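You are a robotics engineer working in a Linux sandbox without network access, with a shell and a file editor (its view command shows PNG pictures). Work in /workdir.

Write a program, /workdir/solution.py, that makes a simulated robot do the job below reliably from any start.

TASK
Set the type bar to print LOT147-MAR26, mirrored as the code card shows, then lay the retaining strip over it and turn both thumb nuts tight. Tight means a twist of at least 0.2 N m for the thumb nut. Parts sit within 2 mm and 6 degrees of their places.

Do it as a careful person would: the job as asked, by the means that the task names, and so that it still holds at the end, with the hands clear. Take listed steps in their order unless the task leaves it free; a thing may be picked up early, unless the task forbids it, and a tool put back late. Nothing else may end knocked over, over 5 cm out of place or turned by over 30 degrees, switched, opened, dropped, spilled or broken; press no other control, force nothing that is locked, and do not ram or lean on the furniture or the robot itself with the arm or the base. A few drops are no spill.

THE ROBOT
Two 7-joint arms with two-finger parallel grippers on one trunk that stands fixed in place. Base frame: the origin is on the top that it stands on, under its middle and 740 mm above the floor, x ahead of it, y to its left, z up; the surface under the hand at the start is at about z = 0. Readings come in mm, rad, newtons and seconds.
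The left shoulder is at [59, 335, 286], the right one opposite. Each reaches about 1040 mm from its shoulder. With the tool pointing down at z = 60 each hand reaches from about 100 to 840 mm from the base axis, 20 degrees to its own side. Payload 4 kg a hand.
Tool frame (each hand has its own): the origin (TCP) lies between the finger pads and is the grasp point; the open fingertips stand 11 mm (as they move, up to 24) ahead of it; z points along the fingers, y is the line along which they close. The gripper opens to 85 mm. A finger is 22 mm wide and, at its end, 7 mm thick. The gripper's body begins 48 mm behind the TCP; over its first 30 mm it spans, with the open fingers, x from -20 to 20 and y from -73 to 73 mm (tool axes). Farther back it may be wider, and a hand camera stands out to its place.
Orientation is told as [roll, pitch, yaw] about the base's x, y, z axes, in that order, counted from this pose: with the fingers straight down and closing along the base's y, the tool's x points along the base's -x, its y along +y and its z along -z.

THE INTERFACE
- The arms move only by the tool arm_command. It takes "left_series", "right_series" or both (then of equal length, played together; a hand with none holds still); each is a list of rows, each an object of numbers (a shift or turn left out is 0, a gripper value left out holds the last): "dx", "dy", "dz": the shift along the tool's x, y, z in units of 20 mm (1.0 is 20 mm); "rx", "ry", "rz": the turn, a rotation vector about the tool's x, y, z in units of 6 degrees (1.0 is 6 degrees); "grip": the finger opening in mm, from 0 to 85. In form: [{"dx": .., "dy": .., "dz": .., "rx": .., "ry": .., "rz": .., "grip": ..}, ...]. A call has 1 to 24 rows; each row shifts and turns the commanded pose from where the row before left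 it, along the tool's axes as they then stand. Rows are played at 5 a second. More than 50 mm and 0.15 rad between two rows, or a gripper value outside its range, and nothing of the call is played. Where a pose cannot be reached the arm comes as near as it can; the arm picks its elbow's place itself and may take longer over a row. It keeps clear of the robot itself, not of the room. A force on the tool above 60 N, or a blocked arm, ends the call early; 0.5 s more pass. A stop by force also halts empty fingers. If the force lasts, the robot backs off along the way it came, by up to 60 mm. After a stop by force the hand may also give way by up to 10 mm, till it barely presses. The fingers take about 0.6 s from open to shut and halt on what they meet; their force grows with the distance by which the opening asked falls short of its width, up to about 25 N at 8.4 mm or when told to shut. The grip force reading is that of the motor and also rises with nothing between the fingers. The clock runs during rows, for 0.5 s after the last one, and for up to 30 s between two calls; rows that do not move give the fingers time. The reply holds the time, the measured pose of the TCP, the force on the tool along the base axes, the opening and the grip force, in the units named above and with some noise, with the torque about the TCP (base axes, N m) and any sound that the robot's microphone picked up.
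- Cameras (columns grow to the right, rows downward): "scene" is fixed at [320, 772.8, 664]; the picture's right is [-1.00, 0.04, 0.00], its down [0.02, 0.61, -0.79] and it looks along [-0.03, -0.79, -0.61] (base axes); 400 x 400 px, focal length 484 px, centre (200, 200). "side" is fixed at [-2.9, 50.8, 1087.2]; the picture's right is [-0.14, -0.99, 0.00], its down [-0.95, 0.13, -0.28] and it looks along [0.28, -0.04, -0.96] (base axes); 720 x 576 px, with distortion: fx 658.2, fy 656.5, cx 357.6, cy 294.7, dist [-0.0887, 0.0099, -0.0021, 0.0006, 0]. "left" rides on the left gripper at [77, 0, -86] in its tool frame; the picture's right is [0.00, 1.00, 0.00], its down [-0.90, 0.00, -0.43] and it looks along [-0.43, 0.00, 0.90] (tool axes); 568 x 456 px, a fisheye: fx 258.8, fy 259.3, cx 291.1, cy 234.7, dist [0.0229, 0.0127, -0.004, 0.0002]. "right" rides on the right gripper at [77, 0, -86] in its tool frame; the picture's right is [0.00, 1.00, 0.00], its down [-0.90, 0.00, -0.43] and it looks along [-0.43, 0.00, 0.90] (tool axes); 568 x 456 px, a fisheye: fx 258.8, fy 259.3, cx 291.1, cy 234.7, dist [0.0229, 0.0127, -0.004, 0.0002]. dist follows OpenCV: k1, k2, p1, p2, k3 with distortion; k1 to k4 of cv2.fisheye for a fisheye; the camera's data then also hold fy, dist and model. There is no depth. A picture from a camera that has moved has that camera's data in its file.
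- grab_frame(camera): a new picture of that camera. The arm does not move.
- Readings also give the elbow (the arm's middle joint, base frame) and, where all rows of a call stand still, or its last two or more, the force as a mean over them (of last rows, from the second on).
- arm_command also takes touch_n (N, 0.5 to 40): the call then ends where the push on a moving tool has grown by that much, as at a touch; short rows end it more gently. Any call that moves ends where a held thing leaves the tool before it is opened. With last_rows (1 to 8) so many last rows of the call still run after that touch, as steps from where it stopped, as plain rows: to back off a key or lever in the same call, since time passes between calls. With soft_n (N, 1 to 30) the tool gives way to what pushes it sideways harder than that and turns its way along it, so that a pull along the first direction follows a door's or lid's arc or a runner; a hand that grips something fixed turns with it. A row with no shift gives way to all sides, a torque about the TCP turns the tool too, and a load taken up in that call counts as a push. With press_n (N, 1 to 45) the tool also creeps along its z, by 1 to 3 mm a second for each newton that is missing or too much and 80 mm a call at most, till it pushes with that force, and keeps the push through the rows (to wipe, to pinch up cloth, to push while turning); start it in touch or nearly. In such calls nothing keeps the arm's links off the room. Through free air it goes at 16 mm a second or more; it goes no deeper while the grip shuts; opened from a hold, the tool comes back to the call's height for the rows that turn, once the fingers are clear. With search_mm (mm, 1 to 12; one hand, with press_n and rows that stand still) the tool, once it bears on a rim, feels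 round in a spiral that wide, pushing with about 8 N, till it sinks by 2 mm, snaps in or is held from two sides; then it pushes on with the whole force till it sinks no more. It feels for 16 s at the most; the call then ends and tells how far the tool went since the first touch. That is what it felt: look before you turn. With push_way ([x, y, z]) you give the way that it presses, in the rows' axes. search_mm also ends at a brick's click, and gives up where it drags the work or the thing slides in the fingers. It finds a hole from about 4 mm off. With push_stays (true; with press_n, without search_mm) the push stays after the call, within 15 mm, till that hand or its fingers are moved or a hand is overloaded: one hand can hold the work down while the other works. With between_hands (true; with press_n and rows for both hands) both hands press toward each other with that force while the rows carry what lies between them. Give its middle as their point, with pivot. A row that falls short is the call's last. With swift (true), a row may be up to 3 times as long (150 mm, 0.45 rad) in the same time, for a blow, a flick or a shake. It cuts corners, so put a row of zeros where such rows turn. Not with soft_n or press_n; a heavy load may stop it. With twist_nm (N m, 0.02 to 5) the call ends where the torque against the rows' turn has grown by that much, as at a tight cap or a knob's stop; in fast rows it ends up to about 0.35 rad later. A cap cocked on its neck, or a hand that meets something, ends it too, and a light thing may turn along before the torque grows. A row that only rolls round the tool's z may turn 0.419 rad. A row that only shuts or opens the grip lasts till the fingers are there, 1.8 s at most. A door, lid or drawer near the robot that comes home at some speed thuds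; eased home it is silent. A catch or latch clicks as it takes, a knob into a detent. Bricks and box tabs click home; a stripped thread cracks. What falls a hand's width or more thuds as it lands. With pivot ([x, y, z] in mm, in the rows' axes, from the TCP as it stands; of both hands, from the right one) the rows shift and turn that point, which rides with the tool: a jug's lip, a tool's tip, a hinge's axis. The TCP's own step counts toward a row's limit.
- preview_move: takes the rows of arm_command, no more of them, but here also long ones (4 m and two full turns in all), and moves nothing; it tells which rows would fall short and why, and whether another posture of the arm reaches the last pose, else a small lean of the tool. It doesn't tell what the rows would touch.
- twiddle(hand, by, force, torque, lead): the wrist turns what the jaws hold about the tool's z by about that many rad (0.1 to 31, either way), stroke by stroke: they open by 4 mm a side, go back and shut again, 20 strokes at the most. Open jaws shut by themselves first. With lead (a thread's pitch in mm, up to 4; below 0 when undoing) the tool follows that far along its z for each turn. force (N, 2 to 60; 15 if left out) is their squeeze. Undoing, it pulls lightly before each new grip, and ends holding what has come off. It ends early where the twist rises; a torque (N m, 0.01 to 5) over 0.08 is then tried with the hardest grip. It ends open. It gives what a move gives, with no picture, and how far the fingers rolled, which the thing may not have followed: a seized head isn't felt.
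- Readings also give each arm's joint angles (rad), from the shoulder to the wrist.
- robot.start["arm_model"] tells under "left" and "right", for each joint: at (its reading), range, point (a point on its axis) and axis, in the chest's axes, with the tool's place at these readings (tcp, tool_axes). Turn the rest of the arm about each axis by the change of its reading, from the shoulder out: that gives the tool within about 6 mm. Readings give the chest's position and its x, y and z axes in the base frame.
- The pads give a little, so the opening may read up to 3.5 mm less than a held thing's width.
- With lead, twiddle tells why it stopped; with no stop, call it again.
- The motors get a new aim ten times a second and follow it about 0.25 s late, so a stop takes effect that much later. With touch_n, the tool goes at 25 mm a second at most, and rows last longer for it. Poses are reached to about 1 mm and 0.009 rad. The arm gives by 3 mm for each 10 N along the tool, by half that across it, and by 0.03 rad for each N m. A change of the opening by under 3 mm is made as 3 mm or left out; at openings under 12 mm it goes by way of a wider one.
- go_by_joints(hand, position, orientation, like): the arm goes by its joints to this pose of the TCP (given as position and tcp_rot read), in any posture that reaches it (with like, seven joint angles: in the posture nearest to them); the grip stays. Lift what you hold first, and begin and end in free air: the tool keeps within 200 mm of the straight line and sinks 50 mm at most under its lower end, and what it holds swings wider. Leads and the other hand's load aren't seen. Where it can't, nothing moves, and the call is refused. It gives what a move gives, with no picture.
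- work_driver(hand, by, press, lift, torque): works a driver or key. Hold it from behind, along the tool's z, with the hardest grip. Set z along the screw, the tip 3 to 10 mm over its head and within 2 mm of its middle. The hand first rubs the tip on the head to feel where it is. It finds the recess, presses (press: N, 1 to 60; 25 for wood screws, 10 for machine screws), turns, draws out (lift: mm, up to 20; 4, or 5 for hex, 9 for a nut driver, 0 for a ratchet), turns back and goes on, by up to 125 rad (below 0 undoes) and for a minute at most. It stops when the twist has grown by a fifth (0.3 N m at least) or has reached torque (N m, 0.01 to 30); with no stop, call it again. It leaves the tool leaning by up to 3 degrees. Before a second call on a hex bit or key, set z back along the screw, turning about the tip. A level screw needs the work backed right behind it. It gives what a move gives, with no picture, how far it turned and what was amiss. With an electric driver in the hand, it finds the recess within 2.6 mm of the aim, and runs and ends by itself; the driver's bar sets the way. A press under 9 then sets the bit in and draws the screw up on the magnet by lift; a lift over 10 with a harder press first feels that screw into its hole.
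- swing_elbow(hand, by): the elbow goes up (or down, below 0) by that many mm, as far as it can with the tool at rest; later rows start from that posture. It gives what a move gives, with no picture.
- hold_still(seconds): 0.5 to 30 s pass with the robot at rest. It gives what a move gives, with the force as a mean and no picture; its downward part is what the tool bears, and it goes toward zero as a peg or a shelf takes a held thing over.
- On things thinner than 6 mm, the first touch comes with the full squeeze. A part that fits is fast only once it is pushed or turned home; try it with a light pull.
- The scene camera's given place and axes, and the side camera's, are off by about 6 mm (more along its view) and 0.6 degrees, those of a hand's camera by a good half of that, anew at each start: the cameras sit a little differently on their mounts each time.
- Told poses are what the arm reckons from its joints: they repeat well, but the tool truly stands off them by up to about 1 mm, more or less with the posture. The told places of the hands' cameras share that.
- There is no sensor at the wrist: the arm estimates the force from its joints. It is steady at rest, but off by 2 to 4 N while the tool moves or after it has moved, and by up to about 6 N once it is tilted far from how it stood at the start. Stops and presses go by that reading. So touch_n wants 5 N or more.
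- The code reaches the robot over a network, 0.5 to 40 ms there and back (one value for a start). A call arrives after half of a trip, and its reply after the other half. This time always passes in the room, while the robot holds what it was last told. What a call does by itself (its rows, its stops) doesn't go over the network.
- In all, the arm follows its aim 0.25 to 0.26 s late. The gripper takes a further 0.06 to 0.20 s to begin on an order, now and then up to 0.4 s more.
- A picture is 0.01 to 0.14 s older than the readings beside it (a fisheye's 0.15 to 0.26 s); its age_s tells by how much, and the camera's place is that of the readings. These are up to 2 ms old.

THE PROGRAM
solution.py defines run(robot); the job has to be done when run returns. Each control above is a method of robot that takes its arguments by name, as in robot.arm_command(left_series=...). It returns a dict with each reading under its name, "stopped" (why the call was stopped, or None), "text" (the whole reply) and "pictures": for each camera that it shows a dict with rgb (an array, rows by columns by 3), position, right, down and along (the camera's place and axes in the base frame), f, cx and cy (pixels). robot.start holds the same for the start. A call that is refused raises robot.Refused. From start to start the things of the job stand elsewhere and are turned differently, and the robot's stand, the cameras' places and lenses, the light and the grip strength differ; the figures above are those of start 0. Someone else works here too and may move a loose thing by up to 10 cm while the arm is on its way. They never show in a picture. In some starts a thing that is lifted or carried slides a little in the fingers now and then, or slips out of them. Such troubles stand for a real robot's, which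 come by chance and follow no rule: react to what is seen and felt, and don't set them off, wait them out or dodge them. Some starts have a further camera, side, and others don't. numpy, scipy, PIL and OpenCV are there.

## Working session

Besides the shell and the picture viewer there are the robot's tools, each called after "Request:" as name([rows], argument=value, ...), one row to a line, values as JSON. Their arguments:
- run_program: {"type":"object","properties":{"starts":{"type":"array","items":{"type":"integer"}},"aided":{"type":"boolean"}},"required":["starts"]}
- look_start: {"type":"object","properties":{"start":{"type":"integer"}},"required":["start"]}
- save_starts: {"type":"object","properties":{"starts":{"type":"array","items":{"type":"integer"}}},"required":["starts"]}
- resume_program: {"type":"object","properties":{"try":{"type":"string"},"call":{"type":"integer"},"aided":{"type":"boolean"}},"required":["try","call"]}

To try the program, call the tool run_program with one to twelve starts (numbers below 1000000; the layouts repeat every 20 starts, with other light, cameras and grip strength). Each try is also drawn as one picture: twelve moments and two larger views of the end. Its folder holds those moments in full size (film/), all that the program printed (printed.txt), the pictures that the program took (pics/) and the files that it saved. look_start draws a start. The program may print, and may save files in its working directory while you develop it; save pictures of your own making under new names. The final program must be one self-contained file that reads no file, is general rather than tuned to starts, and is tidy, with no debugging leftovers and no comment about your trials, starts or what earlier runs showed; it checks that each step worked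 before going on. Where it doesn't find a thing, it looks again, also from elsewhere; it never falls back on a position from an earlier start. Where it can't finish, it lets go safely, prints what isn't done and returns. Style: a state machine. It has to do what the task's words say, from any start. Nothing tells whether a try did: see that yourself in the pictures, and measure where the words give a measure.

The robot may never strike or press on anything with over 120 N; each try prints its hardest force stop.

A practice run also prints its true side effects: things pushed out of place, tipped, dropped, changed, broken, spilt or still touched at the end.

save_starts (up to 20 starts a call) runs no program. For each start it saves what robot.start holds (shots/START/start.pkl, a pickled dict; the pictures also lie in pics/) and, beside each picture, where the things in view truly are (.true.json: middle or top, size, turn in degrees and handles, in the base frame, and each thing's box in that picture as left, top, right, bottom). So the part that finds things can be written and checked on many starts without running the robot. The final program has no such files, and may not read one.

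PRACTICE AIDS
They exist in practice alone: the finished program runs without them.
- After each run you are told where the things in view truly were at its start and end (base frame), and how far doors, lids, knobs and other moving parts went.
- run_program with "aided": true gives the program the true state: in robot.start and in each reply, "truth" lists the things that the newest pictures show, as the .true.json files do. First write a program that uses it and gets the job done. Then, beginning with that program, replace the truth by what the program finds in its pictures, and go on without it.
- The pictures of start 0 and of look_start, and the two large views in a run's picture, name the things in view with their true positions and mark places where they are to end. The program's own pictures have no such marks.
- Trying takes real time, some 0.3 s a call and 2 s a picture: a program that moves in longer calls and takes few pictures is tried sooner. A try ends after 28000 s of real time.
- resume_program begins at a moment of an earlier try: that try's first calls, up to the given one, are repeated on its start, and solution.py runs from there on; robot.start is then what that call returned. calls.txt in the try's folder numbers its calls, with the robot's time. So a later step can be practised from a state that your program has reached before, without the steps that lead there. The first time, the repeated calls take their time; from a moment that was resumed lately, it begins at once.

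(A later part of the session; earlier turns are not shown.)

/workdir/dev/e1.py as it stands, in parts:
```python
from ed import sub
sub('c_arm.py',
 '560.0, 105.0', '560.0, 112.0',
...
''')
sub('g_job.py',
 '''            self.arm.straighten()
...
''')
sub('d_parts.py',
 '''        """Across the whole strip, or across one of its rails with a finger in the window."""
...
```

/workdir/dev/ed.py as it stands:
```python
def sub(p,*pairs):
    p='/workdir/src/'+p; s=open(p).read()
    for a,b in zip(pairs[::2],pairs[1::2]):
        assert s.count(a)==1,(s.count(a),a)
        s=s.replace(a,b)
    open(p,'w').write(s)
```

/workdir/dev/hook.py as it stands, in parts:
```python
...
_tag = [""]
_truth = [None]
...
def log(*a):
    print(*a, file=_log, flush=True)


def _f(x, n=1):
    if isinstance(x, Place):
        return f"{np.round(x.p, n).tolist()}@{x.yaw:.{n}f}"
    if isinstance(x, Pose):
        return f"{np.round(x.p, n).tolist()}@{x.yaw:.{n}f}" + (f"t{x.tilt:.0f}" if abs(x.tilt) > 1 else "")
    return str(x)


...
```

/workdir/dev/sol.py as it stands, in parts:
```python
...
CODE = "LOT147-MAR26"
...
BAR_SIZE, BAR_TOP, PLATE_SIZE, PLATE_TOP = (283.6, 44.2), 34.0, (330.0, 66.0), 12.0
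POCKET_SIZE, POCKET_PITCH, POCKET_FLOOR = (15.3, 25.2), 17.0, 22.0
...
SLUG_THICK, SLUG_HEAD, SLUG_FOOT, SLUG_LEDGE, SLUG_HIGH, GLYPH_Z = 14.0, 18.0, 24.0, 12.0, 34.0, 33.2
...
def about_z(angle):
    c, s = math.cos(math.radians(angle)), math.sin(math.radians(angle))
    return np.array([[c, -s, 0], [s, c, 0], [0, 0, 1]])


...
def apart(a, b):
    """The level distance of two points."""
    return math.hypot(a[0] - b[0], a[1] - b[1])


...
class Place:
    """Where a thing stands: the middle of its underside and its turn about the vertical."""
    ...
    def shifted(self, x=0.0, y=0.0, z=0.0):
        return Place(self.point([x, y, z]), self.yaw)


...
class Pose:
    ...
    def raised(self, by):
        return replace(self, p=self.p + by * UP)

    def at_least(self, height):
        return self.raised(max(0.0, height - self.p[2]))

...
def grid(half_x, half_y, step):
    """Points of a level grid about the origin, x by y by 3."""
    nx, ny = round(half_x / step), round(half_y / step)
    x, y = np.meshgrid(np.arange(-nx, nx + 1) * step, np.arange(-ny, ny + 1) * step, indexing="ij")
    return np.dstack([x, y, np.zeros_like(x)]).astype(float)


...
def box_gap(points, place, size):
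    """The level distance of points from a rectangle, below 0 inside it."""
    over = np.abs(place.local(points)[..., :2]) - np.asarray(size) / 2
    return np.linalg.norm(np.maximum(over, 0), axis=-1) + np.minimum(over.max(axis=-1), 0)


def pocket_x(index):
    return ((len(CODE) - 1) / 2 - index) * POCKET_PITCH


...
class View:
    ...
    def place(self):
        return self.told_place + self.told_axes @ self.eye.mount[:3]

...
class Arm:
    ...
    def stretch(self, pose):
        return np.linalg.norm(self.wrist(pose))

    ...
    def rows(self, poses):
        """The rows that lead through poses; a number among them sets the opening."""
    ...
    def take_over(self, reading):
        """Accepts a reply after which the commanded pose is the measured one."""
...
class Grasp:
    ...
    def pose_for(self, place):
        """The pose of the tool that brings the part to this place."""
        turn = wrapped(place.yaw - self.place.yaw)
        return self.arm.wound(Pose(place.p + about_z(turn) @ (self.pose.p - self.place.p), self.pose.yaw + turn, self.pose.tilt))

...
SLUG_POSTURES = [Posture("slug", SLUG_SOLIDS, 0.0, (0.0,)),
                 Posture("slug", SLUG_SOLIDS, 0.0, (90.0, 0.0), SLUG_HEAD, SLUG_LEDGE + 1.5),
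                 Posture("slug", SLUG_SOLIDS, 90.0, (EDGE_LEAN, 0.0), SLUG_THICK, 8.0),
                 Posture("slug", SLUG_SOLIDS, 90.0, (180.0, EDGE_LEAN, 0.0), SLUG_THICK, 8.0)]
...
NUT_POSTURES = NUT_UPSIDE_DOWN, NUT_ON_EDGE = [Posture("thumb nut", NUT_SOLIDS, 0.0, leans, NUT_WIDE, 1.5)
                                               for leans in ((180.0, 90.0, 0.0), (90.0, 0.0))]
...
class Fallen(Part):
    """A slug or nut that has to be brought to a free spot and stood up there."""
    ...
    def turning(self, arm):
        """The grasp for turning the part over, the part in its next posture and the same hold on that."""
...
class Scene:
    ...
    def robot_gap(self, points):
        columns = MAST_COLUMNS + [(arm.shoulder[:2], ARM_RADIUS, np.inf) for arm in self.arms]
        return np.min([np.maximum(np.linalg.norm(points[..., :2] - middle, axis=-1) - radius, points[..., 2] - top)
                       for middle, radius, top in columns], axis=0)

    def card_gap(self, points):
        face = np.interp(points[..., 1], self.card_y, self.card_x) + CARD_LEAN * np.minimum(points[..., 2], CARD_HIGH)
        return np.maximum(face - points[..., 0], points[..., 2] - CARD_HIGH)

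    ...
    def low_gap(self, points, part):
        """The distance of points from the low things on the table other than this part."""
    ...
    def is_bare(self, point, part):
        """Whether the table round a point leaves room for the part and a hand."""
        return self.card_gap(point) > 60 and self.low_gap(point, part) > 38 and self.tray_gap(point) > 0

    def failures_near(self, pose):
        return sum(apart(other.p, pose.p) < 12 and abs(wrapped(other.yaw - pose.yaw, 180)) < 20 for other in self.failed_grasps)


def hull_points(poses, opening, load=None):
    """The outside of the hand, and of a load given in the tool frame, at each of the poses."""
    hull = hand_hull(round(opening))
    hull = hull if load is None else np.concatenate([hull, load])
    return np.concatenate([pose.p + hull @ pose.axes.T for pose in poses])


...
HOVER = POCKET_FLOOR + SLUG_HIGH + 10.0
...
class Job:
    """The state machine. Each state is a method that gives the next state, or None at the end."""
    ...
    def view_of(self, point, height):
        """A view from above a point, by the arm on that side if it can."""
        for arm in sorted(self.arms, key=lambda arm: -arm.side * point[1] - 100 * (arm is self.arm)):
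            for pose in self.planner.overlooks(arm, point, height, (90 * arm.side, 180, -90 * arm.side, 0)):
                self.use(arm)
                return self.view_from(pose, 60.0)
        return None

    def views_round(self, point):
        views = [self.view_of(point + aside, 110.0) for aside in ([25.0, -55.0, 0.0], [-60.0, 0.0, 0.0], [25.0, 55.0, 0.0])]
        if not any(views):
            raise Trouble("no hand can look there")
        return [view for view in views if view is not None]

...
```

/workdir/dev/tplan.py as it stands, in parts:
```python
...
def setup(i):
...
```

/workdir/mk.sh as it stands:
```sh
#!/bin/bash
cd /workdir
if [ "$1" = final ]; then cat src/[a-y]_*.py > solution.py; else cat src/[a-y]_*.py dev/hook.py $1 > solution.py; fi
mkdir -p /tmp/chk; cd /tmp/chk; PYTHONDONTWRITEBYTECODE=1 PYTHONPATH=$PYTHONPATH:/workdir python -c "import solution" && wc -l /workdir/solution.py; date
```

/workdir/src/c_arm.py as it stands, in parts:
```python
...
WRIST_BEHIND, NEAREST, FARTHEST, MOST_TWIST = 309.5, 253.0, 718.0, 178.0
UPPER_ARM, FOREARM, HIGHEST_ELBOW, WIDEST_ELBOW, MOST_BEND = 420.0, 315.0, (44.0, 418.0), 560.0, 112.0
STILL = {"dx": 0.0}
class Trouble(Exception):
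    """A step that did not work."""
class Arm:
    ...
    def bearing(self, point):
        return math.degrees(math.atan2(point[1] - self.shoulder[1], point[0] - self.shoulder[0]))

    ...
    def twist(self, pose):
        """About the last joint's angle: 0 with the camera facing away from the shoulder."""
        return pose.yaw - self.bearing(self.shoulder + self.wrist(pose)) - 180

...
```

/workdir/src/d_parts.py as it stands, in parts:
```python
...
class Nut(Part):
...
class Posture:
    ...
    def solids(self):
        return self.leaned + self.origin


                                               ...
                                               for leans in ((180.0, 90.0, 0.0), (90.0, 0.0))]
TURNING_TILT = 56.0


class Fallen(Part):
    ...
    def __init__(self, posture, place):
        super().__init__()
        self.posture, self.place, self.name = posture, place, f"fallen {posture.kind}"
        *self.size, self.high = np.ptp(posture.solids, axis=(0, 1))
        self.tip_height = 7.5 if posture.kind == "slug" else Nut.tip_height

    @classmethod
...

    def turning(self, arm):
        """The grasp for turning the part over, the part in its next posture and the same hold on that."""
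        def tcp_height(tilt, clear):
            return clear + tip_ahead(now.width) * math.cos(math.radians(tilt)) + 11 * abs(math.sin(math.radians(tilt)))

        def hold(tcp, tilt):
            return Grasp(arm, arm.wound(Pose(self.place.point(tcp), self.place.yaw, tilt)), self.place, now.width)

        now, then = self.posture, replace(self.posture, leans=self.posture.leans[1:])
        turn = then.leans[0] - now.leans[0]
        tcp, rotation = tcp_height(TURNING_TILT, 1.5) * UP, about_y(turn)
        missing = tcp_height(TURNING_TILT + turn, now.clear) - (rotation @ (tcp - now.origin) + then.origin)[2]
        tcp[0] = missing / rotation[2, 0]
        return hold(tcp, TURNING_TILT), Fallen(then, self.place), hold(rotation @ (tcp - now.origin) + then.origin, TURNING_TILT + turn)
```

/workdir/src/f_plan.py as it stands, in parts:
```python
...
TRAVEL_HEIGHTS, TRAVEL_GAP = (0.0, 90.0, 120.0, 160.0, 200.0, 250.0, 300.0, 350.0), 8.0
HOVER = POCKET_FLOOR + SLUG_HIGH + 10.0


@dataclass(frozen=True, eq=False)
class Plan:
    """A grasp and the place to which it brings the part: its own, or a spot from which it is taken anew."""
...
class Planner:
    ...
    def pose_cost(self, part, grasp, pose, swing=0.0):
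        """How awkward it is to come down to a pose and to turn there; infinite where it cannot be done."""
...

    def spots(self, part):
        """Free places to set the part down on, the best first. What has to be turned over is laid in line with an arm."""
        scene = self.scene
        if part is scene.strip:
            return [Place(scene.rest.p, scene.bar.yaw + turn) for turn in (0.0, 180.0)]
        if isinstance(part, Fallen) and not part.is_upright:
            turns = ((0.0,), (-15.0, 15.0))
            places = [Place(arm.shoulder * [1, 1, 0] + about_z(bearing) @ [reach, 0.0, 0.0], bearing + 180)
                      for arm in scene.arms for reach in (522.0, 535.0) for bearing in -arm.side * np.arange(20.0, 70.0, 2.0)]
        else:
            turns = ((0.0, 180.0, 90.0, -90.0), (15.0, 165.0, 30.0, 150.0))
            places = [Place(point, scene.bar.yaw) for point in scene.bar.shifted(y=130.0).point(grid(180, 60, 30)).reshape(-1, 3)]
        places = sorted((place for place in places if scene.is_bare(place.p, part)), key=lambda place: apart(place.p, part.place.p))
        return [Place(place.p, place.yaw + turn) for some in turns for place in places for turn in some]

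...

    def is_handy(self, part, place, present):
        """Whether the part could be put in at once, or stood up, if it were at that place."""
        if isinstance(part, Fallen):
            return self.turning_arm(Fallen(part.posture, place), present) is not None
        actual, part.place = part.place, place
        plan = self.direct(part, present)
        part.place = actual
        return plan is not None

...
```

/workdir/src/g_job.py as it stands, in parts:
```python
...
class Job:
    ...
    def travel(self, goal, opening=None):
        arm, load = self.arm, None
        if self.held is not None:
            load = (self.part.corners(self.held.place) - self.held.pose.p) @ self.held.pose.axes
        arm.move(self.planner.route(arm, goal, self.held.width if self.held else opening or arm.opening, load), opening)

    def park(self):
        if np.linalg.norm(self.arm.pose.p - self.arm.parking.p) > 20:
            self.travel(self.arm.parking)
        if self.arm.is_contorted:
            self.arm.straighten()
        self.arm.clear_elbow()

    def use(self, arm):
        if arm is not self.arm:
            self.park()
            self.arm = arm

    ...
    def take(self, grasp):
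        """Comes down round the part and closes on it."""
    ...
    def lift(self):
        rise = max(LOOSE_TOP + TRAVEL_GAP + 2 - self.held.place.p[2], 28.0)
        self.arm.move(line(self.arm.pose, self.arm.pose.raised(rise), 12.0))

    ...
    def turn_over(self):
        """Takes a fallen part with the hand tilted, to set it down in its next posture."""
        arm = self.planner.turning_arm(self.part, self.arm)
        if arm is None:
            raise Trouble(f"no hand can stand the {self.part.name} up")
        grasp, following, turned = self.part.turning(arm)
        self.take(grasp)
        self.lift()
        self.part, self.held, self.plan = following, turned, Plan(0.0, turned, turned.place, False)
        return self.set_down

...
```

```bash
cd /workdir/runs; ls 024_start0 025_start68; cat 024_start0/log.txt | cut -c1-330 | head -70; ls 024_start0/*.py 2>/dev/null; tail -50 024_start0/solution.py 2>/dev/null
```

```text
024_start0:
calls.txt
film
film.png
log.txt
pics
printed.txt
solution.py
view_000.pkl
view_001.pkl
view_002.pkl
view_003.pkl
view_004.pkl
view_005.pkl

025_start68:
calls.txt
film
film.png
log.txt
printed.txt
solution.py
grab keys ['stopped', 'text', 'taken', 'pictures']
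2 v2 t27 c8 l survey: bar [220.0, -1.0, 0.0]@-91.0 strip [398.0, -0.0, 12.0]@-90.6 nuts ['[475.0, -120.0, 0.0]@-91.0', '[308.5, 21.0, 0.0]@-91.0'] specks 15
{'stopped': None, 'text': 'every row is in reach', 'every row is in reach': '', 'pictures': {}}
yaw 0 z 27 ['155m', '140m', 'ok140']
yaw 0 z 110 ['155m', '140m', 'ok140']
yaw 0 z 200 ['140m', '140m', 'ok140']
yaw 45 z 27 ['ok140', '155m', '155m']
yaw 45 z 110 ['ok140', '155m', '155m']
yaw 45 z 200 ['ok140', '155m', '155m']
left hand would fall short: row 2, 3 (row 2: the arm would meet the other arm; short by 16.0 mm and 0.0 rad; no clear posture reaches the last pose from here; it does with the tool turned by [-0.262, 0.0, 0.0] rad about the base axes)
yaw 90 z 27 ['ok140', 'ok140', '140m']
yaw 90 z 110 ['ok140', 'ok140', '140m']
yaw 90 z 200 ['ok140', 'ok140', '140m']
yaw 135 z 27 ['ok140', 'ok140', 'ok140']
yaw 135 z 110 ['ok140', 'ok140', 'ok140']
yaw 135 z 200 ['ok140', 'ok140', 'ok140']
yaw 180 z 27 ['ok140', 'ok140', 'ok140']
yaw 180 z 110 ['ok140', 'ok140', 'ok140']
yaw 180 z 200 ['ok140', 'ok140', 'ok140']
yaw 225 z 27 ['ok140', 'ok140', 'ok140']
yaw 225 z 110 ['ok140', 'ok140', 'ok140']
yaw 225 z 200 ['ok140', 'ok140', 'ok140']
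yaw 270 z 27 ['ok140', 'ok140', 'ok140']
yaw 270 z 110 ['ok140', 'ok140', 'ok140']
yaw 270 z 200 ['ok140', 'ok140', 'ok140']
left 50 515 0 [0.7, 0.7, -0.3, 1.5, 0.2, 0.9, -0.2] [0.5, 0.9, -0.4, 2.5, -0.2, -1.3, 0.4] [0.9, 1.2, 0.2, 0.6, -0.2, 1.9, 0.1] [1.0, 0.7, 0.3, 1.5, -0.2, 0.9, 0.2]
      call 30 arm_command l [363.4, -31.8, 88.3] F [-0.4, 1.5, 2.6] w 30.4  {'left hand out of reach, approached as far as the arm can': 'row 1 (row 1: joint 4 at its end (1 is at the shoulder); short by 4.0 mm and 0.122 rad)'} 
left 50 490 0 [1.0, 0.6, 0.3, 1.7, -0.2, 0.9, 0.2] the left hand could not reach its aim
      call 42 arm_command l [420.7, -97.1, 85.2] F [-0.7, 0.5, 1.5] w 30.4   ('q', [0.895, 1.34, 0.199, 0.337, -0.173, 2.026, 0.044], [320.0, 12.9, 380.9])
      call 43 arm_command l [420.4, -97.2, 85.0] F [-0.7, 0.5, 1.5] w 30.4   ('q', [0.897, 1.34, 0.201, 0.335, -0.175, 2.028, 0.044], [320.0, 13.1, 380.0])
left 50 550 0 [1.2, 0.8, 0.5, 1.4, -0.4, 1.1, 0.3] [0.4, 1.0, -0.6, 2.4, -0.3, -1.2, 0.6] [0.9, 1.3, 0.2, 0.3, -0.2, 2.0, 0.0] [1.0, 0.8, 0.3, 1.4, -0.2, 1.0, 0.2]
left 35 515 0 [0.8, 0.7, 0.3, 1.5, -0.3, 0.9, 0.2] [0.3, 0.9, -0.5, 2.5, -0.2, -1.3, 0.4] [0.7, 1.2, 0.3, 0.6, -0.2, 1.9, 0.1] [0.8, 0.7, 0.3, 1.5, -0.2, 0.9, 0.2]
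left 68 515 0 [1.3, 0.7, 0.1, 1.5, -0.1, 0.9, 0.1] [0.9, 0.9, -0.4, 2.5, -0.2, -1.2, 0.3] [1.2, 1.2, 0.2, 0.6, -0.2, 1.9, 0.1] [1.3, 0.7, 0.2, 1.5, -0.2, 0.9, 0.2]
left 50 515 12 [1.1, 0.7, 0.4, 1.6, -0.3, 0.9, 0.0] [1.1, 0.8, 0.0, 2.5, -0.4, -1.2, -0.1] [0.8, 1.2, 0.1, 0.6, -0.2, 1.9, -0.1] [1.0, 0.7, 0.2, 1.6, -0.1, 0.9, -0.1]
left 50 515 -12 [0.9, 0.7, 0.0, 1.5, -0.0, 0.9, 0.2] [0.2, 1.0, -0.6, 2.5, 0.1, -1.1, 0.6] [1.0, 1.2, 0.2, 0.6, -0.0, 1.9, 0.2] [0.9, 0.7, 0.1, 1.5, -0.1, 0.9, 0.3]
left 50 515 25 [1.0, 0.7, 0.3, 1.6, -0.2, 0.9, -0.3] [1.8, 1.0, 0.8, 2.4, -0.3, -0.7, -0.8] [0.7, 1.2, -0.1, 0.7, -0.1, 1.8, -0.3] [0.9, 0.7, -0.0, 1.5, 0.0, 0.9, -0.4]
left 50 515 -25 [0.7, 0.7, -0.2, 1.5, 0.2, 0.9, 0.3] [-0.1, 1.0, -0.8, 2.4, 0.3, -0.7, 0.8] [1.0, 1.2, 0.1, 0.7, 0.1, 1.8, 0.3] [0.8, 0.7, -0.1, 1.5, 0.1, 0.9, 0.4]
right 50 515 0 [0.4, 0.8, -0.8, 1.5, 0.6, 1.1, -0.5] [0.4, 1.0, -0.7, 2.5, 2.9, 1.3, -2.6] [0.8, 1.3, -0.3, 0.6, 0.2, 1.9, -0.1] [0.7, 0.7, -0.4, 1.5, 0.3, 0.9, -0.2]
      call 143 arm_command r [363.7, 32.4, 88.4] F [-0.8, -0.3, -1.2] w 30.4  {'right hand out of reach, approached as far as the arm can': 'row 1 (row 1: joint 4 at its end (1 is at the shoulder); short by 5.0 mm and 0.14 rad)'} 
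right 50 490 0 [0.7, 0.7, -0.3, 1.6, 0.3, 0.9, -0.2] the right hand could not reach its aim
      call 155 arm_command r [420.7, 99.1, 86.7] F [0.4, 0.8, 0.4] w 30.4   ('q', [0.846, 1.37, -0.206, 0.279, 0.187, 2.058, -0.035], [336.9, -25.2, 370.9])
      call 156 arm_command r [420.6, 99.2, 86.7] F [0.4, 0.8, 0.5] w 30.4   ('q', [0.848, 1.372, -0.204, 0.278, 0.187, 2.058, -0.035], [337.3, -24.8, 370.0])
right 50 550 0 [1.0, 0.8, 0.2, 1.4, -0.2, 1.0, 0.1] [0.7, 0.8, -0.2, 2.4, -0.1, -1.1, 0.2] [0.8, 1.4, -0.2, 0.3, 0.2, 2.1, -0.0] [0.7, 0.8, -0.3, 1.4, 0.3, 1.0, -0.2]
right 35 515 0 [0.5, 0.7, -0.2, 1.5, 0.2, 0.9, -0.2] [0.3, 0.9, -0.4, 2.5, -0.1, -1.2, 0.3] [0.7, 1.2, 0.2, 0.6, -0.1, 1.9, 0.1] [0.7, 0.7, 0.2, 1.5, -0.2, 0.9, 0.1]
right 68 515 0 [1.2, 0.7, 0.0, 1.5, -0.0, 0.9, 0.0] [0.8, 0.9, -0.5, 2.5, -0.2, -1.3, 0.4] [1.2, 1.2, 0.2, 0.6, -0.2, 1.9, 0.1] [1.3, 0.7, 0.3, 1.6, -0.2, 0.9, 0.2]
right 50 515 12 [1.1, 0.7, 0.3, 1.6, -0.2, 0.9, 0.4] [0.1, 1.0, -0.8, 2.5, -0.0, -1.0, 0.8] [1.0, 1.2, 0.2, 0.6, -0.1, 1.9, 0.2] [1.0, 0.7, 0.2, 1.5, -0.1, 0.9, 0.3]
right 50 515 -12 [1.0, 0.7, 0.3, 1.6, -0.2, 0.9, -0.0] [1.2, 0.8, 0.2, 2.5, -0.3, -1.1, -0.2] [0.8, 1.2, 0.0, 0.6, -0.1, 1.9, -0.1] [0.9, 0.7, 0.1, 1.5, -0.1, 0.9, -0.2]
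right 50 515 25 [0.8, 0.7, -0.1, 1.5, 0.1, 0.9, 0.4] [-0.1, 1.1, -0.8, 2.4, 0.2, -0.7, 0.9] [1.0, 1.2, 0.2, 0.7, 0.1, 1.8, 0.4] [0.9, 0.7, 0.0, 1.5, -0.0, 0.9, 0.5]
right 50 515 -25 [1.0, 0.7, 0.3, 1.6, -0.2, 0.9, -0.3] [1.8, 1.0, 0.8, 2.4, -0.3, -0.7, -0.7] [0.7, 1.2, -0.1, 0.7, -0.1, 1.8, -0.3] [0.9, 0.7, -0.0, 1.5, 0.0, 0.9, -0.4]
024_start0/solution.py
    job = Job(_Spy(robot))
    job.begin(); job.survey()
    arm = job.arms[0]
    job.use(arm)
    job.travel(arm.wound(Pose(np.array([330.0, -150.0, 130.0]), 90.0)), 45.0)
    first = True
    for yaw in (0, 45, 90, 135, 180, 225, 270):
        for z in (27, 110, 200):
            out = []
            for bearing in (0, 30, 60):
                got = None
                for d in (240, 220, 200, 185, 170, 155, 140):
                    p = np.array([59 + d * math.cos(math.radians(bearing)), -335 + d * math.sin(math.radians(bearing)), z])
                    pose = arm.wound(Pose(p, yaw))
                    if not arm.reaches(pose):
                        continue
                    r = _prev(arm, [arm.pose.toward(pose.at_least(130), 0.5), pose.at_least(130), pose])
                    if first:
                        log(r); first = False
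                    if "meet" in r["text"] or "short" in r["text"] and "no row" not in r["text"].lower():
                        if yaw == 90 and z == 27:
                            log(r["text"])
                        got = f"{d}{'m' if 'meet' in r['text'] else 's'}"
                        break
                    got = f"ok{d}"
                out.append(got)
            log("yaw", yaw, "z", z, out)
    for arm in job.arms:
        job.use(arm)
        for bearing, reach, off in [(50, 515, 0), (50, 490, 0), (50, 550, 0), (35, 515, 0), (68, 515, 0), (50, 515, 12), (50, 515, -12), (50, 515, 25), (50, 515, -25)]:
            b = -arm.side * bearing
            p = arm.shoulder * [1, 1, 0] + about_z(b) @ [reach, 0, 0]
            u = about_z(b)[:, 0]
            a = arm.wound(Pose(p - 20 * u + 85 * UP, b + 180 + off, 56.0))
            c = arm.wound(Pose(p + 12 * u + 85 * UP, b + 180 + off, -34.0))
            up = arm.wound(Pose(p + 110 * UP, b + 180 + off, 0.0))
            qs = []
            try:
                job.travel(arm.wound(Pose(np.array([380.0, 150.0 * arm.side, 140.0]), 180.0)), 30.0)
                for pose in (up, a, c, up):
                    arm.go(pose, step=30.0)
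                    qs.append(np.round(arm.value("joint angles"), 1).tolist())
            except Trouble as t:
                qs.append(str(t))
                with suppress(Trouble):
                    arm.go(up)
            log(arm.name, bearing, reach, off, *qs)
            if arm.is_contorted:
                with suppress(*job.failures):
                    job.park()
```

```bash
cd /workdir/dev; cat > e2.py <<'EOF'
from ed import sub
s=open('/workdir/src/f_plan.py').read()
a=s.index('    def spots(self, part):'); b=s.index('    def is_handy(')
new='''    def spots(self, part, in_line=None):
        """Free places to set the part down on, the best first. They are square to the bar, or in line with these arms."""
        bar = self.scene.bar
        if part is self.scene.strip:
            return [Place(self.scene.rest.p, bar.yaw + turn) for turn in (0.0, 180.0)]
        points = [point for point in bar.shifted(y=160.0).point(grid(270, 90, 30)).reshape(-1, 3) if self.scene.is_bare(point, part)]
        points.sort(key=lambda point: apart(point, part.place.p) + 2 * abs(point[1]))
        if in_line:
            return [Place(point, arm.bearing(point) + turn) for turn in (180.0, 160.0, 200.0) for point in points for arm in in_line]
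        return [Place(point, bar.yaw + turn) for turns in ((0.0, 180.0, 90.0, -90.0), (15.0, 165.0, 30.0, 150.0))
                for point in points for turn in turns]

    def can_set_down(self, part, grasp, target):
        pose = grasp.pose_for(target)
        return (self.pose_cost(part, grasp, pose) < 0.5
                and self.scene.low_gap(hull_points([pose], grasp.width + part.release_room), part) > 1.5 + abs(pose.tilt) / 15)

    def to_spot(self, part, grasps, present):
        """A plan with one of these grasps for the best spot at which the part is handy, or None."""
        for target in self.spots(part, self.scene.arms if isinstance(part, Fallen) and not part.is_upright else None):
            grasp = next((grasp for grasp in grasps if self.can_set_down(part, grasp, target)), None)
            if grasp is not None and self.is_handy(part, target, present):
                return Plan(0.0, grasp, target, False)
        return None

    def turning_arm(self, fallen):
        """An arm in line with which a fallen part lies, and which can take it with the hand tilted; or None."""
        for arm in self.scene.arms:
            grasp = fallen.turning(arm)[0]
            if abs(arm.twist(grasp.pose)) < 45 and not self.scene.failures_near(grasp.pose) and self.can_set_down(fallen, grasp, fallen.place):
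                return arm
        return None

    def landing(self, turned, grasp):
        """A plan to set a part down that has been turned over in the hand, or None."""
        target = next((spot for spot in self.spots(turned, [grasp.arm]) if self.can_set_down(turned, grasp, spot)), None)
        return target and Plan(0.0, grasp, target, False)

'''
s=s[:a]+new+s[b:]
s=s.replace('''            return self.turning_arm(Fallen(part.posture, place), present) is not None
''','''            return part.is_upright or self.turning_arm(Fallen(part.posture, place)) is not None
''')
open('/workdir/src/f_plan.py','w').write(s)
sub('c_arm.py','560.0, 112.0','560.0, 108.0')
sub('g_job.py','''        arm = self.planner.turning_arm(self.part, self.arm)
        if arm is None:
            raise Trouble(f"no hand can stand the {self.part.name} up")
        grasp, following, turned = self.part.turning(arm)
        self.take(grasp)
        self.lift()
        self.part, self.held, self.plan = following, turned, Plan(0.0, turned, turned.place, False)
''','''        arm = self.planner.turning_arm(self.part)
        if arm is None:
            return self.pick_up
        grasp, following, turned = self.part.turning(arm)
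        plan = self.planner.landing(following, turned)
        if plan is None:
            raise Trouble(f"there is no room to stand the {self.part.name} up")
        self.take(grasp)
        self.lift()
        self.part, self.held, self.plan = following, turned, plan
''')
EOF
python e2.py; cat > tfall.py <<'EOF'
from tplan import *
rng=np.random.default_rng(int(sys.argv[1]) if sys.argv[1:] else 0)
def one(i):
    j=setup(i); sc=j.scene; out=[]; t0=time.time(); rng=np.random.default_rng(i+100*int(sys.argv[1]) if sys.argv[1:] else i)
    for arm in j.arms: j.use(arm); j.park()
    for k in range(5):
        po=(SLUG_POSTURES[1:]+NUT_POSTURES)[k]
        if k==3:
            for n,sg in enumerate(CODE): sc.slugs[sg].place=sc.bar.shifted(pocket_x(n),0,22)
            sc.strip.place=sc.bar.shifted(0,0,34)
        while True:
            p=np.array([rng.uniform(130,480),rng.uniform(-350,350),0]); f=Fallen(po,Place(p,rng.uniform(0,360)))
            if sc.low_gap(p,f)>20 and sc.card_gap(p)>30 and sc.robot_gap(p)>60: break
        s=f'{k}:'
        try:
            while not f.is_upright:
                a=j.planner.turning_arm(f); j.part=f
                if a is None:
                    plan=j.planner.plan(f,j.arm); f=Fallen(f.posture,plan.target); s+=f' {plan.grasp.arm.name[0]}{np.round(plan.target.p[:2]-sc.bar.p[:2]).astype(int).tolist()}'
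                    continue
                j.use(a)
                g,nx,tn=f.turning(a); pl=j.planner.landing(nx,tn)
                if pl is None: raise Trouble('no landing')
                j.travel(g.pose.raised(30),40); a.pose=g.pose.raised(48); j.part,j.held=nx,tn; j.top=0; e=tn.pose_for(pl.target); j.travel(e.raised(16)); j.held=None; a.pose=e.raised(30); f=nx; f.place=pl.target
                s+=f' {a.name[0].upper()}{a.twist(g.pose):.0f}>{a.twist(e):.0f}'+(f'h{j.top:.0f}' if j.top>125 else '')
                j.park()
            out.append(s)
        except Trouble as e: out.append(f'{s}!!{np.round(p)}{e}'); j.held=None; j.arm.pose=j.arm.parking
    return f"{i} {time.time()-t0:.0f}s "+' | '.join(out)
from multiprocessing import Pool
with Pool(os.cpu_count()) as P:
    for r in P.imap(one,range(20)): print(r)
EOF
nproc; time python tfall.py 2>&1 | cut -c1-330
```

```text
2
0 4s 0: r[160, -210] L0>0 | 1: r[160, -210] L0>0 | 2: r[190, -210] L0>0 l[160, -210] L0>0 | 3: r[250, 30] R0>0 r[130, -120] L0>0 | 4: r[130, 120] R-0>0
1 4s 0: r[190, 210] R0>0 | 1: r[190, 210] R0>0 | 2: l[190, 210] R0>0 r[190, 210] R0>0 | 3: r[190, 150] R0>0 r[190, 150] R0>0 | 4: r[190, 150] R0>0
2 2s 0:!![162.  70.   0.]no hand can take the fallen slug | 1: L-5>0 | 2:!![360.  44.   0.]no hand can take the fallen slug | 3: r[190, 150] R-0>0 r[190, 150] R-0>0 | 4: r[130, -120] L-0>0
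3 4s 0: l[160, -240] L0>0 | 1: l[160, -240] L0>0 | 2: l[160, -240] L0>0 l[160, -240] L0>0 | 3: r[250, 60] R0>0 r[250, 90] R-0>0 | 4: r[250, 90] R-0>0
4 5s 0: l[250, 270] R0>0 | 1: l[250, 270] R0>0 | 2: l[250, 270] R0>0 l[250, 270] R0>0 | 3: r[250, 60] L-0>0 l[250, 90] R-0>0 | 4: r[250, 90] R-0>0
5 5s 0: l[190, 270] R0>0 | 1: r[220, 270] R0>0 | 2: l[190, 270] R0>0 r[190, 270] R0>0 | 3: l[160, 240] R-0>0 r[190, 240] R-0>0 | 4: l[220, 240] R-0>0
6 12s 0: r[160, -210] L-0>0 | 1: R-40>0 | 2: r[160, -210] L-0>0 l[190, -210] L0>0 | 3: r[160, -150] L0>0 l[160, -150] L0>0 | 4: l[160, -150] L0>0
7 12s 0: l[130, -180] L0>0 | 1: r[130, -180] L0>0 | 2: l[130, -180] L0>0 l[130, -180] L0>0 | 3: l[130, 120] R0>0 r[160, -150] L0>0 | 4: l[130, 120] R0>0
8 12s 0: r[190, 210] R-0>0 | 1: l[190, 210] R-0>0 | 2: l[190, 210] R0>0 r[190, 210] R-0>0 | 3: r[160, 150] R0>0 r[250, 90] R0>0 | 4: r[250, 90] R0>0
9 10s 0: r[190, -210] L0>0 | 1: r[190, -210] L0>0 | 2: r[190, -210] L0>0 r[190, -210] L0>0 | 3: r[130, -120] L-0>0 l[130, -120] L-0>-0 | 4: l[130, -120] L-0>-0
10 8s 0: r[160, 210] R0>0 | 1: l[190, 210] R0>-14 | 2: r[190, -210] L0>0 l[160, 210] R0>-14 | 3: r[160, 150] R-0>0 r[160, 150] R0>0 | 4: r[160, 150] R0>0
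11 7s 0: r[130, 180] R0>0 | 1: l[130, 180] R0>0 | 2: l[130, 180] R0>0 r[130, 180] R0>0 | 3: r[130, -120] L0>0 l[160, 150] R-0>0 | 4: r[160, 150] R-0>0
12 7s 0:!![218. 313.   0.]no hand can take the fallen slug | 1:!![ 193. -105.    0.]no hand can take the fallen slug | 2:!![ 167. -169.    0.]no hand can take the fallen slug | 3: l[130, 120] R39>0!![ 200. -256.    0.]no hand can take the fallen thumb nut | 4:!![340. -57.   0.]no hand can take the fallen thumb nut
13 14s 0: l[220, 270] R-0>0 | 1: l[190, -210] L0>0 | 2: l[220, 270] R-0>0 r[220, 270] R-0>0 | 3: r[250, 60] L0>0 r[250, 0] R0>0 | 4: l[250, 210] R-0>0
14 9s 0: r[190, -210] L0>0 | 1: r[160, -210] L-0>0 | 2: r[190, -210] L0>0 l[160, -210] L-0>0 | 3: r[190, -150] L0>0 l[190, -150] L0>0 | 4: r[190, -150] L0>0
15 8s 0: r[130, -180] L0>0 | 1: l[130, -180] L0>0 | 2: r[130, -180] L0>0 l[130, -180] L0>0 | 3: r[250, -30] L-0>0 l[220, 150] R-0>-0 | 4: l[130, -120] L-0>0
16 11s 0: r[190, -210] L0>0 | 1: l[190, -210] L0>0 | 2: l[190, -210] L0>0 l[190, -210] L0>0 | 3: l[250, 60] R0>0 r[250, 90] R-0>0 | 4: l[250, 90] R-0>0
17 9s 0: l[190, 210] R0>0 | 1: r[160, 210] R0>0 | 2: l[160, 210] R-0>0 r[160, 210] R0>0 | 3: l[190, 150] R0>0 r[160, 150] R0>0 | 4: r[160, 150] R0>0
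18 7s 0: r[130, -180] L-0>0 | 1: l[130, -180] L0>0 | 2: r[130, -180] L-0>0 l[130, -180] L0>0 | 3: L19>0 l[160, -150] L0>0 | 4: l[160, -150] L0>0
19 7s 0: r[130, -180] L0>0 | 1: l[130, -180] L0>0 | 2: l[130, -180] L-0>0 l[130, -180] L0>0 | 3: r[130, -120] L0>0 l[130, -120] L0>0 | 4: r[130, -120] L0>0
real	1m29.765s
user	2m12.783s
sys	0m1.816s
```

```bash
cd /workdir/dev; cat > t51.py <<'EOF'
from tplan import *
for i in (12,2):
    j=setup(i); sc=j.scene; pl=j.planner
    print(i,sc.bar.p, [ (np.round(t.p),round(t.yaw)) for t in sc.trays], sc.rest.p,[n.place.p for n in sc.nuts], np.round(sc.card_x[::30]))
    f=Fallen(SLUG_POSTURES[1],Place(np.array([300.,0,0])))
    for a in j.arms:
        for sp in pl.spots(f,[a]):
            ff=Fallen(f.posture,sp); g=ff.turning(a)[0]
            if a.stretch(g.pose)>245: print(a.name,np.round(sp.p[:2]),round(a.twist(g.pose)),'stretch %.0f %.0f cost %.2f low %.1f'%(a.stretch(g.pose),a.stretch(g.pose.at_least(90)),pl.pose_cost(ff,g,g.pose),sc.low_gap(hull_points([g.pose],30),ff)))
EOF
python t51.py | head -90
```

```text
12 [265. -50.   0.] [(array([400., 229.,   0.]), -89), (array([ 397., -309.,    0.]), -106)] [445. -50.  12.] [array([317.,  39.,   0.]), array([264., 224.,   0.])] [568. 565. 553. 542. 532. 520. 508. 528. 520. 518. 515. 512. 510. 517.
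 590. 590.]
left [365. -80.] 0 stretch 248 233 cost inf low -9.2
left [ 365. -110.] 0 stretch 271 257 cost 0.08 low -6.2
left [ 365. -140.] 0 stretch 294 282 cost 0.00 low -3.4
left [365. -50.] -43 stretch 260 245 cost inf low 0.5
left [365. -80.] -41 stretch 280 267 cost 0.00 low 0.5
left [ 365. -110.] -39 stretch 302 290 cost 0.00 low 0.5
left [ 365. -140.] -38 stretch 325 314 cost 0.00 low 0.5
left [365. -50.] 43 stretch 260 245 cost inf low -13.1
left [365. -80.] 41 stretch 280 267 cost 0.00 low -13.1
left [ 365. -110.] 39 stretch 302 290 cost 0.00 low -13.1
left [ 365. -140.] 38 stretch 325 314 cost 0.00 low -13.1
right [365.  70.] -42 stretch 273 260 cost 0.03 low -13.1
right [365.  70.] 42 stretch 273 260 cost 0.03 low 0.5
2 [265. -50.   0.] [(array([362., 224.,   0.]), -93), (array([ 402., -322.,    0.]), -94)] [445. -50.  12.] [array([ 250., -268.,    0.]), array([ 185., -247.,    0.])] [508. 505. 510. 522. 532. 542. 552. 540. 532. 525. 520. 512. 508. 515.
 550. 550.]
left [365. -80.] 0 stretch 248 233 cost inf low -9.1
left [ 365. -110.] 0 stretch 271 257 cost 0.08 low -6.2
left [ 365. -140.] 0 stretch 294 282 cost 0.00 low -3.4
left [ 365. -170.] 0 stretch 319 307 cost 0.00 low -0.8
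left [365. -50.] -43 stretch 260 245 cost inf low 0.5
left [365. -80.] -41 stretch 280 267 cost 0.00 low 0.5
left [ 365. -110.] -39 stretch 302 290 cost 0.00 low 0.5
left [ 365. -140.] -38 stretch 325 313 cost 0.00 low 0.5
left [ 365. -170.] -36 stretch 348 338 cost 0.00 low 0.5
left [365. -50.] 43 stretch 260 245 cost inf low -13.1
left [365. -80.] 41 stretch 280 267 cost 0.00 low -13.1
left [ 365. -110.] 39 stretch 302 290 cost 0.00 low -13.1
left [ 365. -140.] 38 stretch 325 313 cost 0.00 low -13.1
left [ 365. -170.] 36 stretch 348 338 cost 0.00 low -13.1
right [365.  40.] -44 stretch 253 238 cost inf low -13.1
right [365.  70.] -42 stretch 273 260 cost 0.03 low -13.1
right [365.  40.] 44 stretch 253 238 cost inf low 0.5
right [365.  70.] 42 stretch 273 260 cost 0.03 low 0.5
```

```bash
cd /workdir/dev; cat > e3.py <<'EOF'
from ed import sub
s=open('/workdir/src/f_plan.py').read()
a=s.index('    def turning_arm(self'); b=s.index('    def is_handy(')
new='''    def turning(self, fallen):
        """For a fallen part that lies in line with an arm: the tilted grasp, the part in its next posture and the plan
        to set it down so. Else None."""
        for tilt, arm in itertools.product(TURNING_TILTS, self.scene.arms):
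            grasp, turned, hold = fallen.turning(arm, tilt)
            if abs(arm.twist(grasp.pose)) < 45 and not self.scene.failures_near(grasp.pose) and self.has_room(fallen, grasp, fallen.place):
                for spot in self.spots(turned, [arm]):
                    if self.has_room(turned, hold, spot):
                        return grasp, turned, Plan(0.0, hold, spot, False)
        return None

'''
s=s[:a]+new+s[b:]
s=s.replace('self.turning_arm(Fallen','self.turning(Fallen').replace('can_set_down','has_room')
s=s.replace('''HOVER = POCKET_FLOOR + SLUG_HIGH + 10.0
''','''HOVER = POCKET_FLOOR + SLUG_HIGH + 10.0
TURNING_TILTS = (56.0, 47.0)
''')
s=s.replace('''    def has_room(self, part, grasp, target):
''','''    def has_room(self, part, grasp, target):
        """Whether the hand can come down, with this hold, to the part at that place."""
''')
open('/workdir/src/f_plan.py','w').write(s)
sub('d_parts.py','''TURNING_TILT = 56.0
''','',
'''    def turning(self, arm):
        """The grasp for turning the part over, the part in its next posture and the same hold on that."""
''','''    def turning(self, arm, first_tilt):
        """The grasp for turning the part over, the part in its next posture and the same hold on that."""
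''','tcp_height(TURNING_TILT, 1.5)','tcp_height(first_tilt, 1.5)','tcp_height(TURNING_TILT + turn','tcp_height(first_tilt + turn',
'hold(tcp, TURNING_TILT), F','hold(tcp, first_tilt), F','then.origin, TURNING_TILT + turn)','then.origin, first_tilt + turn)')
sub('g_job.py','''        arm = self.planner.turning_arm(self.part)
        if arm is None:
            return self.pick_up
        grasp, following, turned = self.part.turning(arm)
        plan = self.planner.landing(following, turned)
        if plan is None:
            raise Trouble(f"there is no room to stand the {self.part.name} up")
        self.take(grasp)
        self.lift()
        self.part, self.held, self.plan = following, turned, plan
''','''        turning = self.planner.turning(self.part)
        if turning is None:
            return self.pick_up
        grasp, turned, plan = turning
        self.take(grasp)
        self.lift()
        self.part, self.held, self.plan = turned, plan.grasp, plan
''')
s=open('tfall.py').read()
s=s.replace("a=j.planner.turning_arm(f); j.part=f\n                if a is None:","T=j.planner.turning(f) if s[-1]!=':' else None; j.part=f\n                if T is None:")
s=s.replace("""                j.use(a)
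                g,nx,tn=f.turning(a); pl=j.planner.landing(nx,tn)
                if pl is None: raise Trouble('no landing')
""","""                g,nx,pl=T; tn=pl.grasp; a=g.arm; j.use(a)
""").replace("{a.twist(e):.0f}'","{a.twist(e):.0f}t{g.pose.tilt:.0f}'")
open('tfall.py','w').write(s)
EOF
python e3.py; time python tfall.py 2>&1 | cut -c1-330
```

```text
0 11s 0: r[220, -180] L-0>0t47 | 1: r[250, 0] L0>12t47 | 2: l[250, 0] L0>0t47 l[250, 0] L0>12t47 | 3: r[250, 0] L0>0t47 l[130, 120] R-0>0t56 | 4: r[130, 120] R-0>0t56
1 9s 0: r[190, 210] R0>0t56 | 1: r[190, 210] R0>0t56 | 2: l[190, 210] R0>0t56 r[190, 210] R0>0t56 | 3: r[190, 150] R0>0t56 r[130, 150] R-0>0t47 | 4: r[130, 150] R-0>0t47
2 17s 0: r[100, 0] L-38>0t47 | 1:!![ 196. -311.    0.]no hand can take the fallen slug | 2: l[100, 0] L-38>0t47!![360.  44.   0.]no hand can take the fallen slug | 3: l[130, 120] R0>0t47 r[130, 120] R0>0t47 | 4: r[130, -120] L-0>0t56
3 8s 0: l[100, -90] L0>0t47 | 1: r[250, 60] R0>-12t47 | 2: r[250, 60] L0>0t47 r[250, 60] R0>-12t47 | 3: r[250, 60] L0>-13t47 l[250, 90] R-0>0t56 | 4: r[250, 90] R-0>0t56
4 8s 0: r[250, 60] L-0>0t47 | 1: l[250, 60] L-0>12t47 | 2: l[250, 60] L-0>0t47 l[250, 60] L-0>12t47 | 3: l[250, 60] L-0>0t56 l[130, 120] R0>0t47 | 4: r[130, 120] R0>0t47
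5 9s 0: l[190, 240] R-0>0t47 | 1: r[220, 240] R-0>0t47 | 2: l[160, 240] R-0>0t47 r[160, 240] R-0>0t47 | 3: l[160, 240] R-0>0t56 r[190, 240] R-0>0t56 | 4: l[220, 240] R-0>0t56
6 13s 0: l[220, -180] L0>0t47 | 1: l[190, -210] L0>0t56 | 2: l[220, -180] L0>0t47 l[190, -210] L0>0t56 | 3: r[130, -120] L0>-13t47 l[130, -120] L0>-13t47 | 4: l[130, -120] L0>-13t47
7 10s 0: l[130, -180] L0>0t56 | 1: r[130, -180] L0>0t56 | 2: l[130, -180] L0>0t56 l[130, -180] L0>0t56 | 3: l[130, 120] R0>0t56 r[130, -150] L0>0t47 | 4: l[130, 120] R0>0t56
8 9s 0: r[250, 120] L0>-13t47 | 1: l[250, 120] R0>-12t47 | 2: l[250, 90] L-0>0t47 l[250, 90] R0>-12t47 | 3: r[160, 150] R0>0t56 r[250, 90] R0>0t56 | 4: r[250, 90] R0>0t56
9 14s 0: r[250, -150] L0>0t47 | 1: r[190, -210] L0>0t56 | 2: l[250, -120] L0>0t47 r[190, -210] L0>0t56 | 3: r[130, -120] L-0>0t56 l[130, 120] R-0>0t47 | 4: r[130, 120] R-0>0t47
10 11s 0: r[160, 210] R0>0t56 | 1: l[190, 210] R0>-14t56 | 2: r[220, -180] L0>0t47 l[160, 210] R0>-14t56 | 3: r[160, 150] R-0>0t56 r[130, 120] R0>-13t47 | 4: r[130, 120] R0>-13t47
11 4s 0: r[130, 180] R0>0t56 | 1: l[130, 180] R0>0t56 | 2: l[130, 180] R0>0t56 r[130, 180] R0>0t56 | 3: r[130, 120] R0>0t47 r[130, -120] L0>0t56 | 4: l[130, 120] R0>0t47
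12 5s 0: r[100, 0] L-38>0t47 | 1:!![ 193. -105.    0.]no hand can take the fallen slug | 2: l[100, 0] L-38>0t47!![ 167. -169.    0.]no hand can take the fallen slug | 3: l[130, 120] R0>0t47 r[130, 120] R0>0t47 | 4: r[130, 120] R0>0t47
13 8s 0: l[250, 60] L0>0t47 | 1: l[250, 30] L0>12t47 | 2: l[250, 60] L0>0t47 l[250, 60] L0>12t47 | 3: l[250, 60] L0>0t56 l[130, 120] R-0>0t47 | 4: l[130, 120] R-0>0t47
14 9s 0: r[220, -180] L-0>0t47 | 1: r[160, -210] L-0>0t56 | 2: r[220, -180] L-0>0t47 l[160, -210] L-0>0t56 | 3: r[190, -150] L0>0t56 l[190, -150] L0>0t56 | 4: r[190, -150] L0>0t56
15 13s 0: r[100, -120] L0>0t47 | 1: l[250, 240] R0>0t47 | 2: r[250, -30] L-0>0t47 l[250, 240] R0>0t47 | 3: r[250, -30] L-0>0t56 l[220, 150] R-0>-0t56 | 4: l[130, -120] L-0>0t56
16 9s 0: r[190, -210] L0>0t56 | 1: l[250, 30] R0>12t47 | 2: r[250, 30] R0>0t47 r[250, 30] R0>12t47 | 3: l[250, 30] R0>0t47 r[250, 90] R-0>0t56 | 4: l[250, 90] R-0>0t56
17 10s 0: l[250, -60] R0>0t47 | 1: r[220, 180] R0>0t47 | 2: l[250, -30] R-0>0t47 r[250, -60] R0>0t47 | 3: l[190, 150] R0>0t56 r[160, 150] R0>0t56 | 4: r[160, 150] R0>0t56
18 8s 0: r[130, -180] L-0>0t56 | 1: l[130, -180] L0>0t56 | 2: r[130, -180] L-0>0t56 l[130, -180] L0>0t56 | 3: r[130, -120] L-0>0t47 l[130, -120] L-0>0t47 | 4: l[130, -120] L-0>0t47
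19 7s 0: r[100, -90] L0>0t47 | 1: l[100, -90] L0>12t47 | 2: l[100, -90] L0>0t47 l[100, -90] L0>12t47 | 3: r[130, -120] L0>0t56 l[130, -120] L0>0t56 | 4: r[130, -120] L0>0t56
real	1m51.216s
user	3m1.598s
sys	0m1.974s
```

```bash
cd /workdir/dev; cat > e4.py <<'EOF'
from ed import sub
sub('d_parts.py','''        *self.size, self.high = np.ptp(posture.solids, axis=(0, 1))
        self.tip_height = 7.5 if posture.kind == "slug" else Nut.tip_height
''','''        self.high = np.ptp(posture.solids[..., 2])
        self.tip_height = float(np.interp(self.high, (12.0, 14.0, 26.0, 34.0), (2.5, 7.5, 11.0, 15.5)))
        self.size = np.ptp(posture.solids[posture.solids[..., 2] > self.tip_height], axis=0)[:2]
''')
EOF
python e4.py; python - <<'EOF'
from lib import *
for po in SLUG_POSTURES+NUT_POSTURES:
    f=Fallen(po,Place(np.zeros(3))); print(po.kind,po.leans,np.round(f.size,1),round(f.high,1),f.tip_height)
EOF
cat > exf.py <<'EOF'


_begin, _carry, _choose = Job.begin, Job.carry, Job.choose_part
_rng = np.random.default_rng(int(abs(__import__("time").time() * 1000)) % 100000)
_xs = list(_rng.permutation([-85.0, -20.0, 45.0]) + _rng.uniform(-12, 12, 3))
_nx = list(_rng.permutation([-1, 1]) * _rng.uniform(30, 125, 2))


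def _b(self):
    s = self.scene.steps
    self.scene.steps = s[:6]
    return _begin(self)


def _data(self, key):
    _tag[0] = "bar"
    for x in (-100.0, 0.0, 100.0):
        self.view_of(self.scene.bar.point([x, 0.0, 0.0]), 130.0)
    for t in _truth[0] or []:
        pass
    things = {}
    self.view_of(self.scene.bar.p, 200.0)
    for t in _truth[0]:
        c = np.array(t["centre"], float)
        if key in t["name"] and box_gap(c, self.scene.bar, PLATE_SIZE) < 25 and not any(
                p.done and apart(p.place.p, c) < 3 for p in self.scene.steps if p.place is not None):
            things[t["name"] + str(c)] = c
            log("   lies", t)
    for name, c in things.items():
        _tag[0] = "round " + name
        self.views_round(c * [1, 1, 0] + _rng.uniform(-6, 6, 3) * [1, 1, 0])


def _c(self):
    part, arm = self.part, self.arm
    if isinstance(part, Slug) and CODE.index(part.sign) < 3:
        return _carry(self)
    x = _xs.pop()
    spot = Place(arm.bar.point([x, _rng.uniform(-22, 22), HOVER]), self.plan.target.yaw + _rng.uniform(-25, 25))
    self.travel(self.held.pose_for(spot))
    log("   DROP at", _f(spot))
    d = about_z(_rng.uniform(0, 360)) @ [_rng.uniform(0, 6), 0, 0]
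    a = arm.pose
    arm.take_over(self.robot.arm_command(**{f"{arm.name}_series": [dict(r, grip=40.0) for r in arm.rows([replace(a, p=a.p + d * k) for k in (1, 2, 3)])]}))
    arm.opening, self.held = 40.0, None
    part.done, part.place = True, None
    return self.choose_part


def _fin(self):
    _data(self, "slug")
    return None


Job.begin, Job.carry, Job.finish = _b, _c, _fin
EOF
cd ..; ./mk.sh dev/exf.py
```

```text
slug (0.0,) [14. 18.] 34.0 15.5
slug (90.0, 0.0) [34. 24.] 14.0 7.500000000000001
slug (97.76516601842533, 0.0) [33.3 14. ] 25.4 10.825374059543357
slug (180.0, 97.76516601842533, 0.0) [24. 14.] 34.0 15.5
thumb nut (180.0, 90.0, 0.0) [26. 26.] 12.0 2.5000000000000044
thumb nut (90.0, 0.0) [12. 26.] 26.0 11.0
2097 /workdir/solution.py
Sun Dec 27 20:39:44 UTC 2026
```

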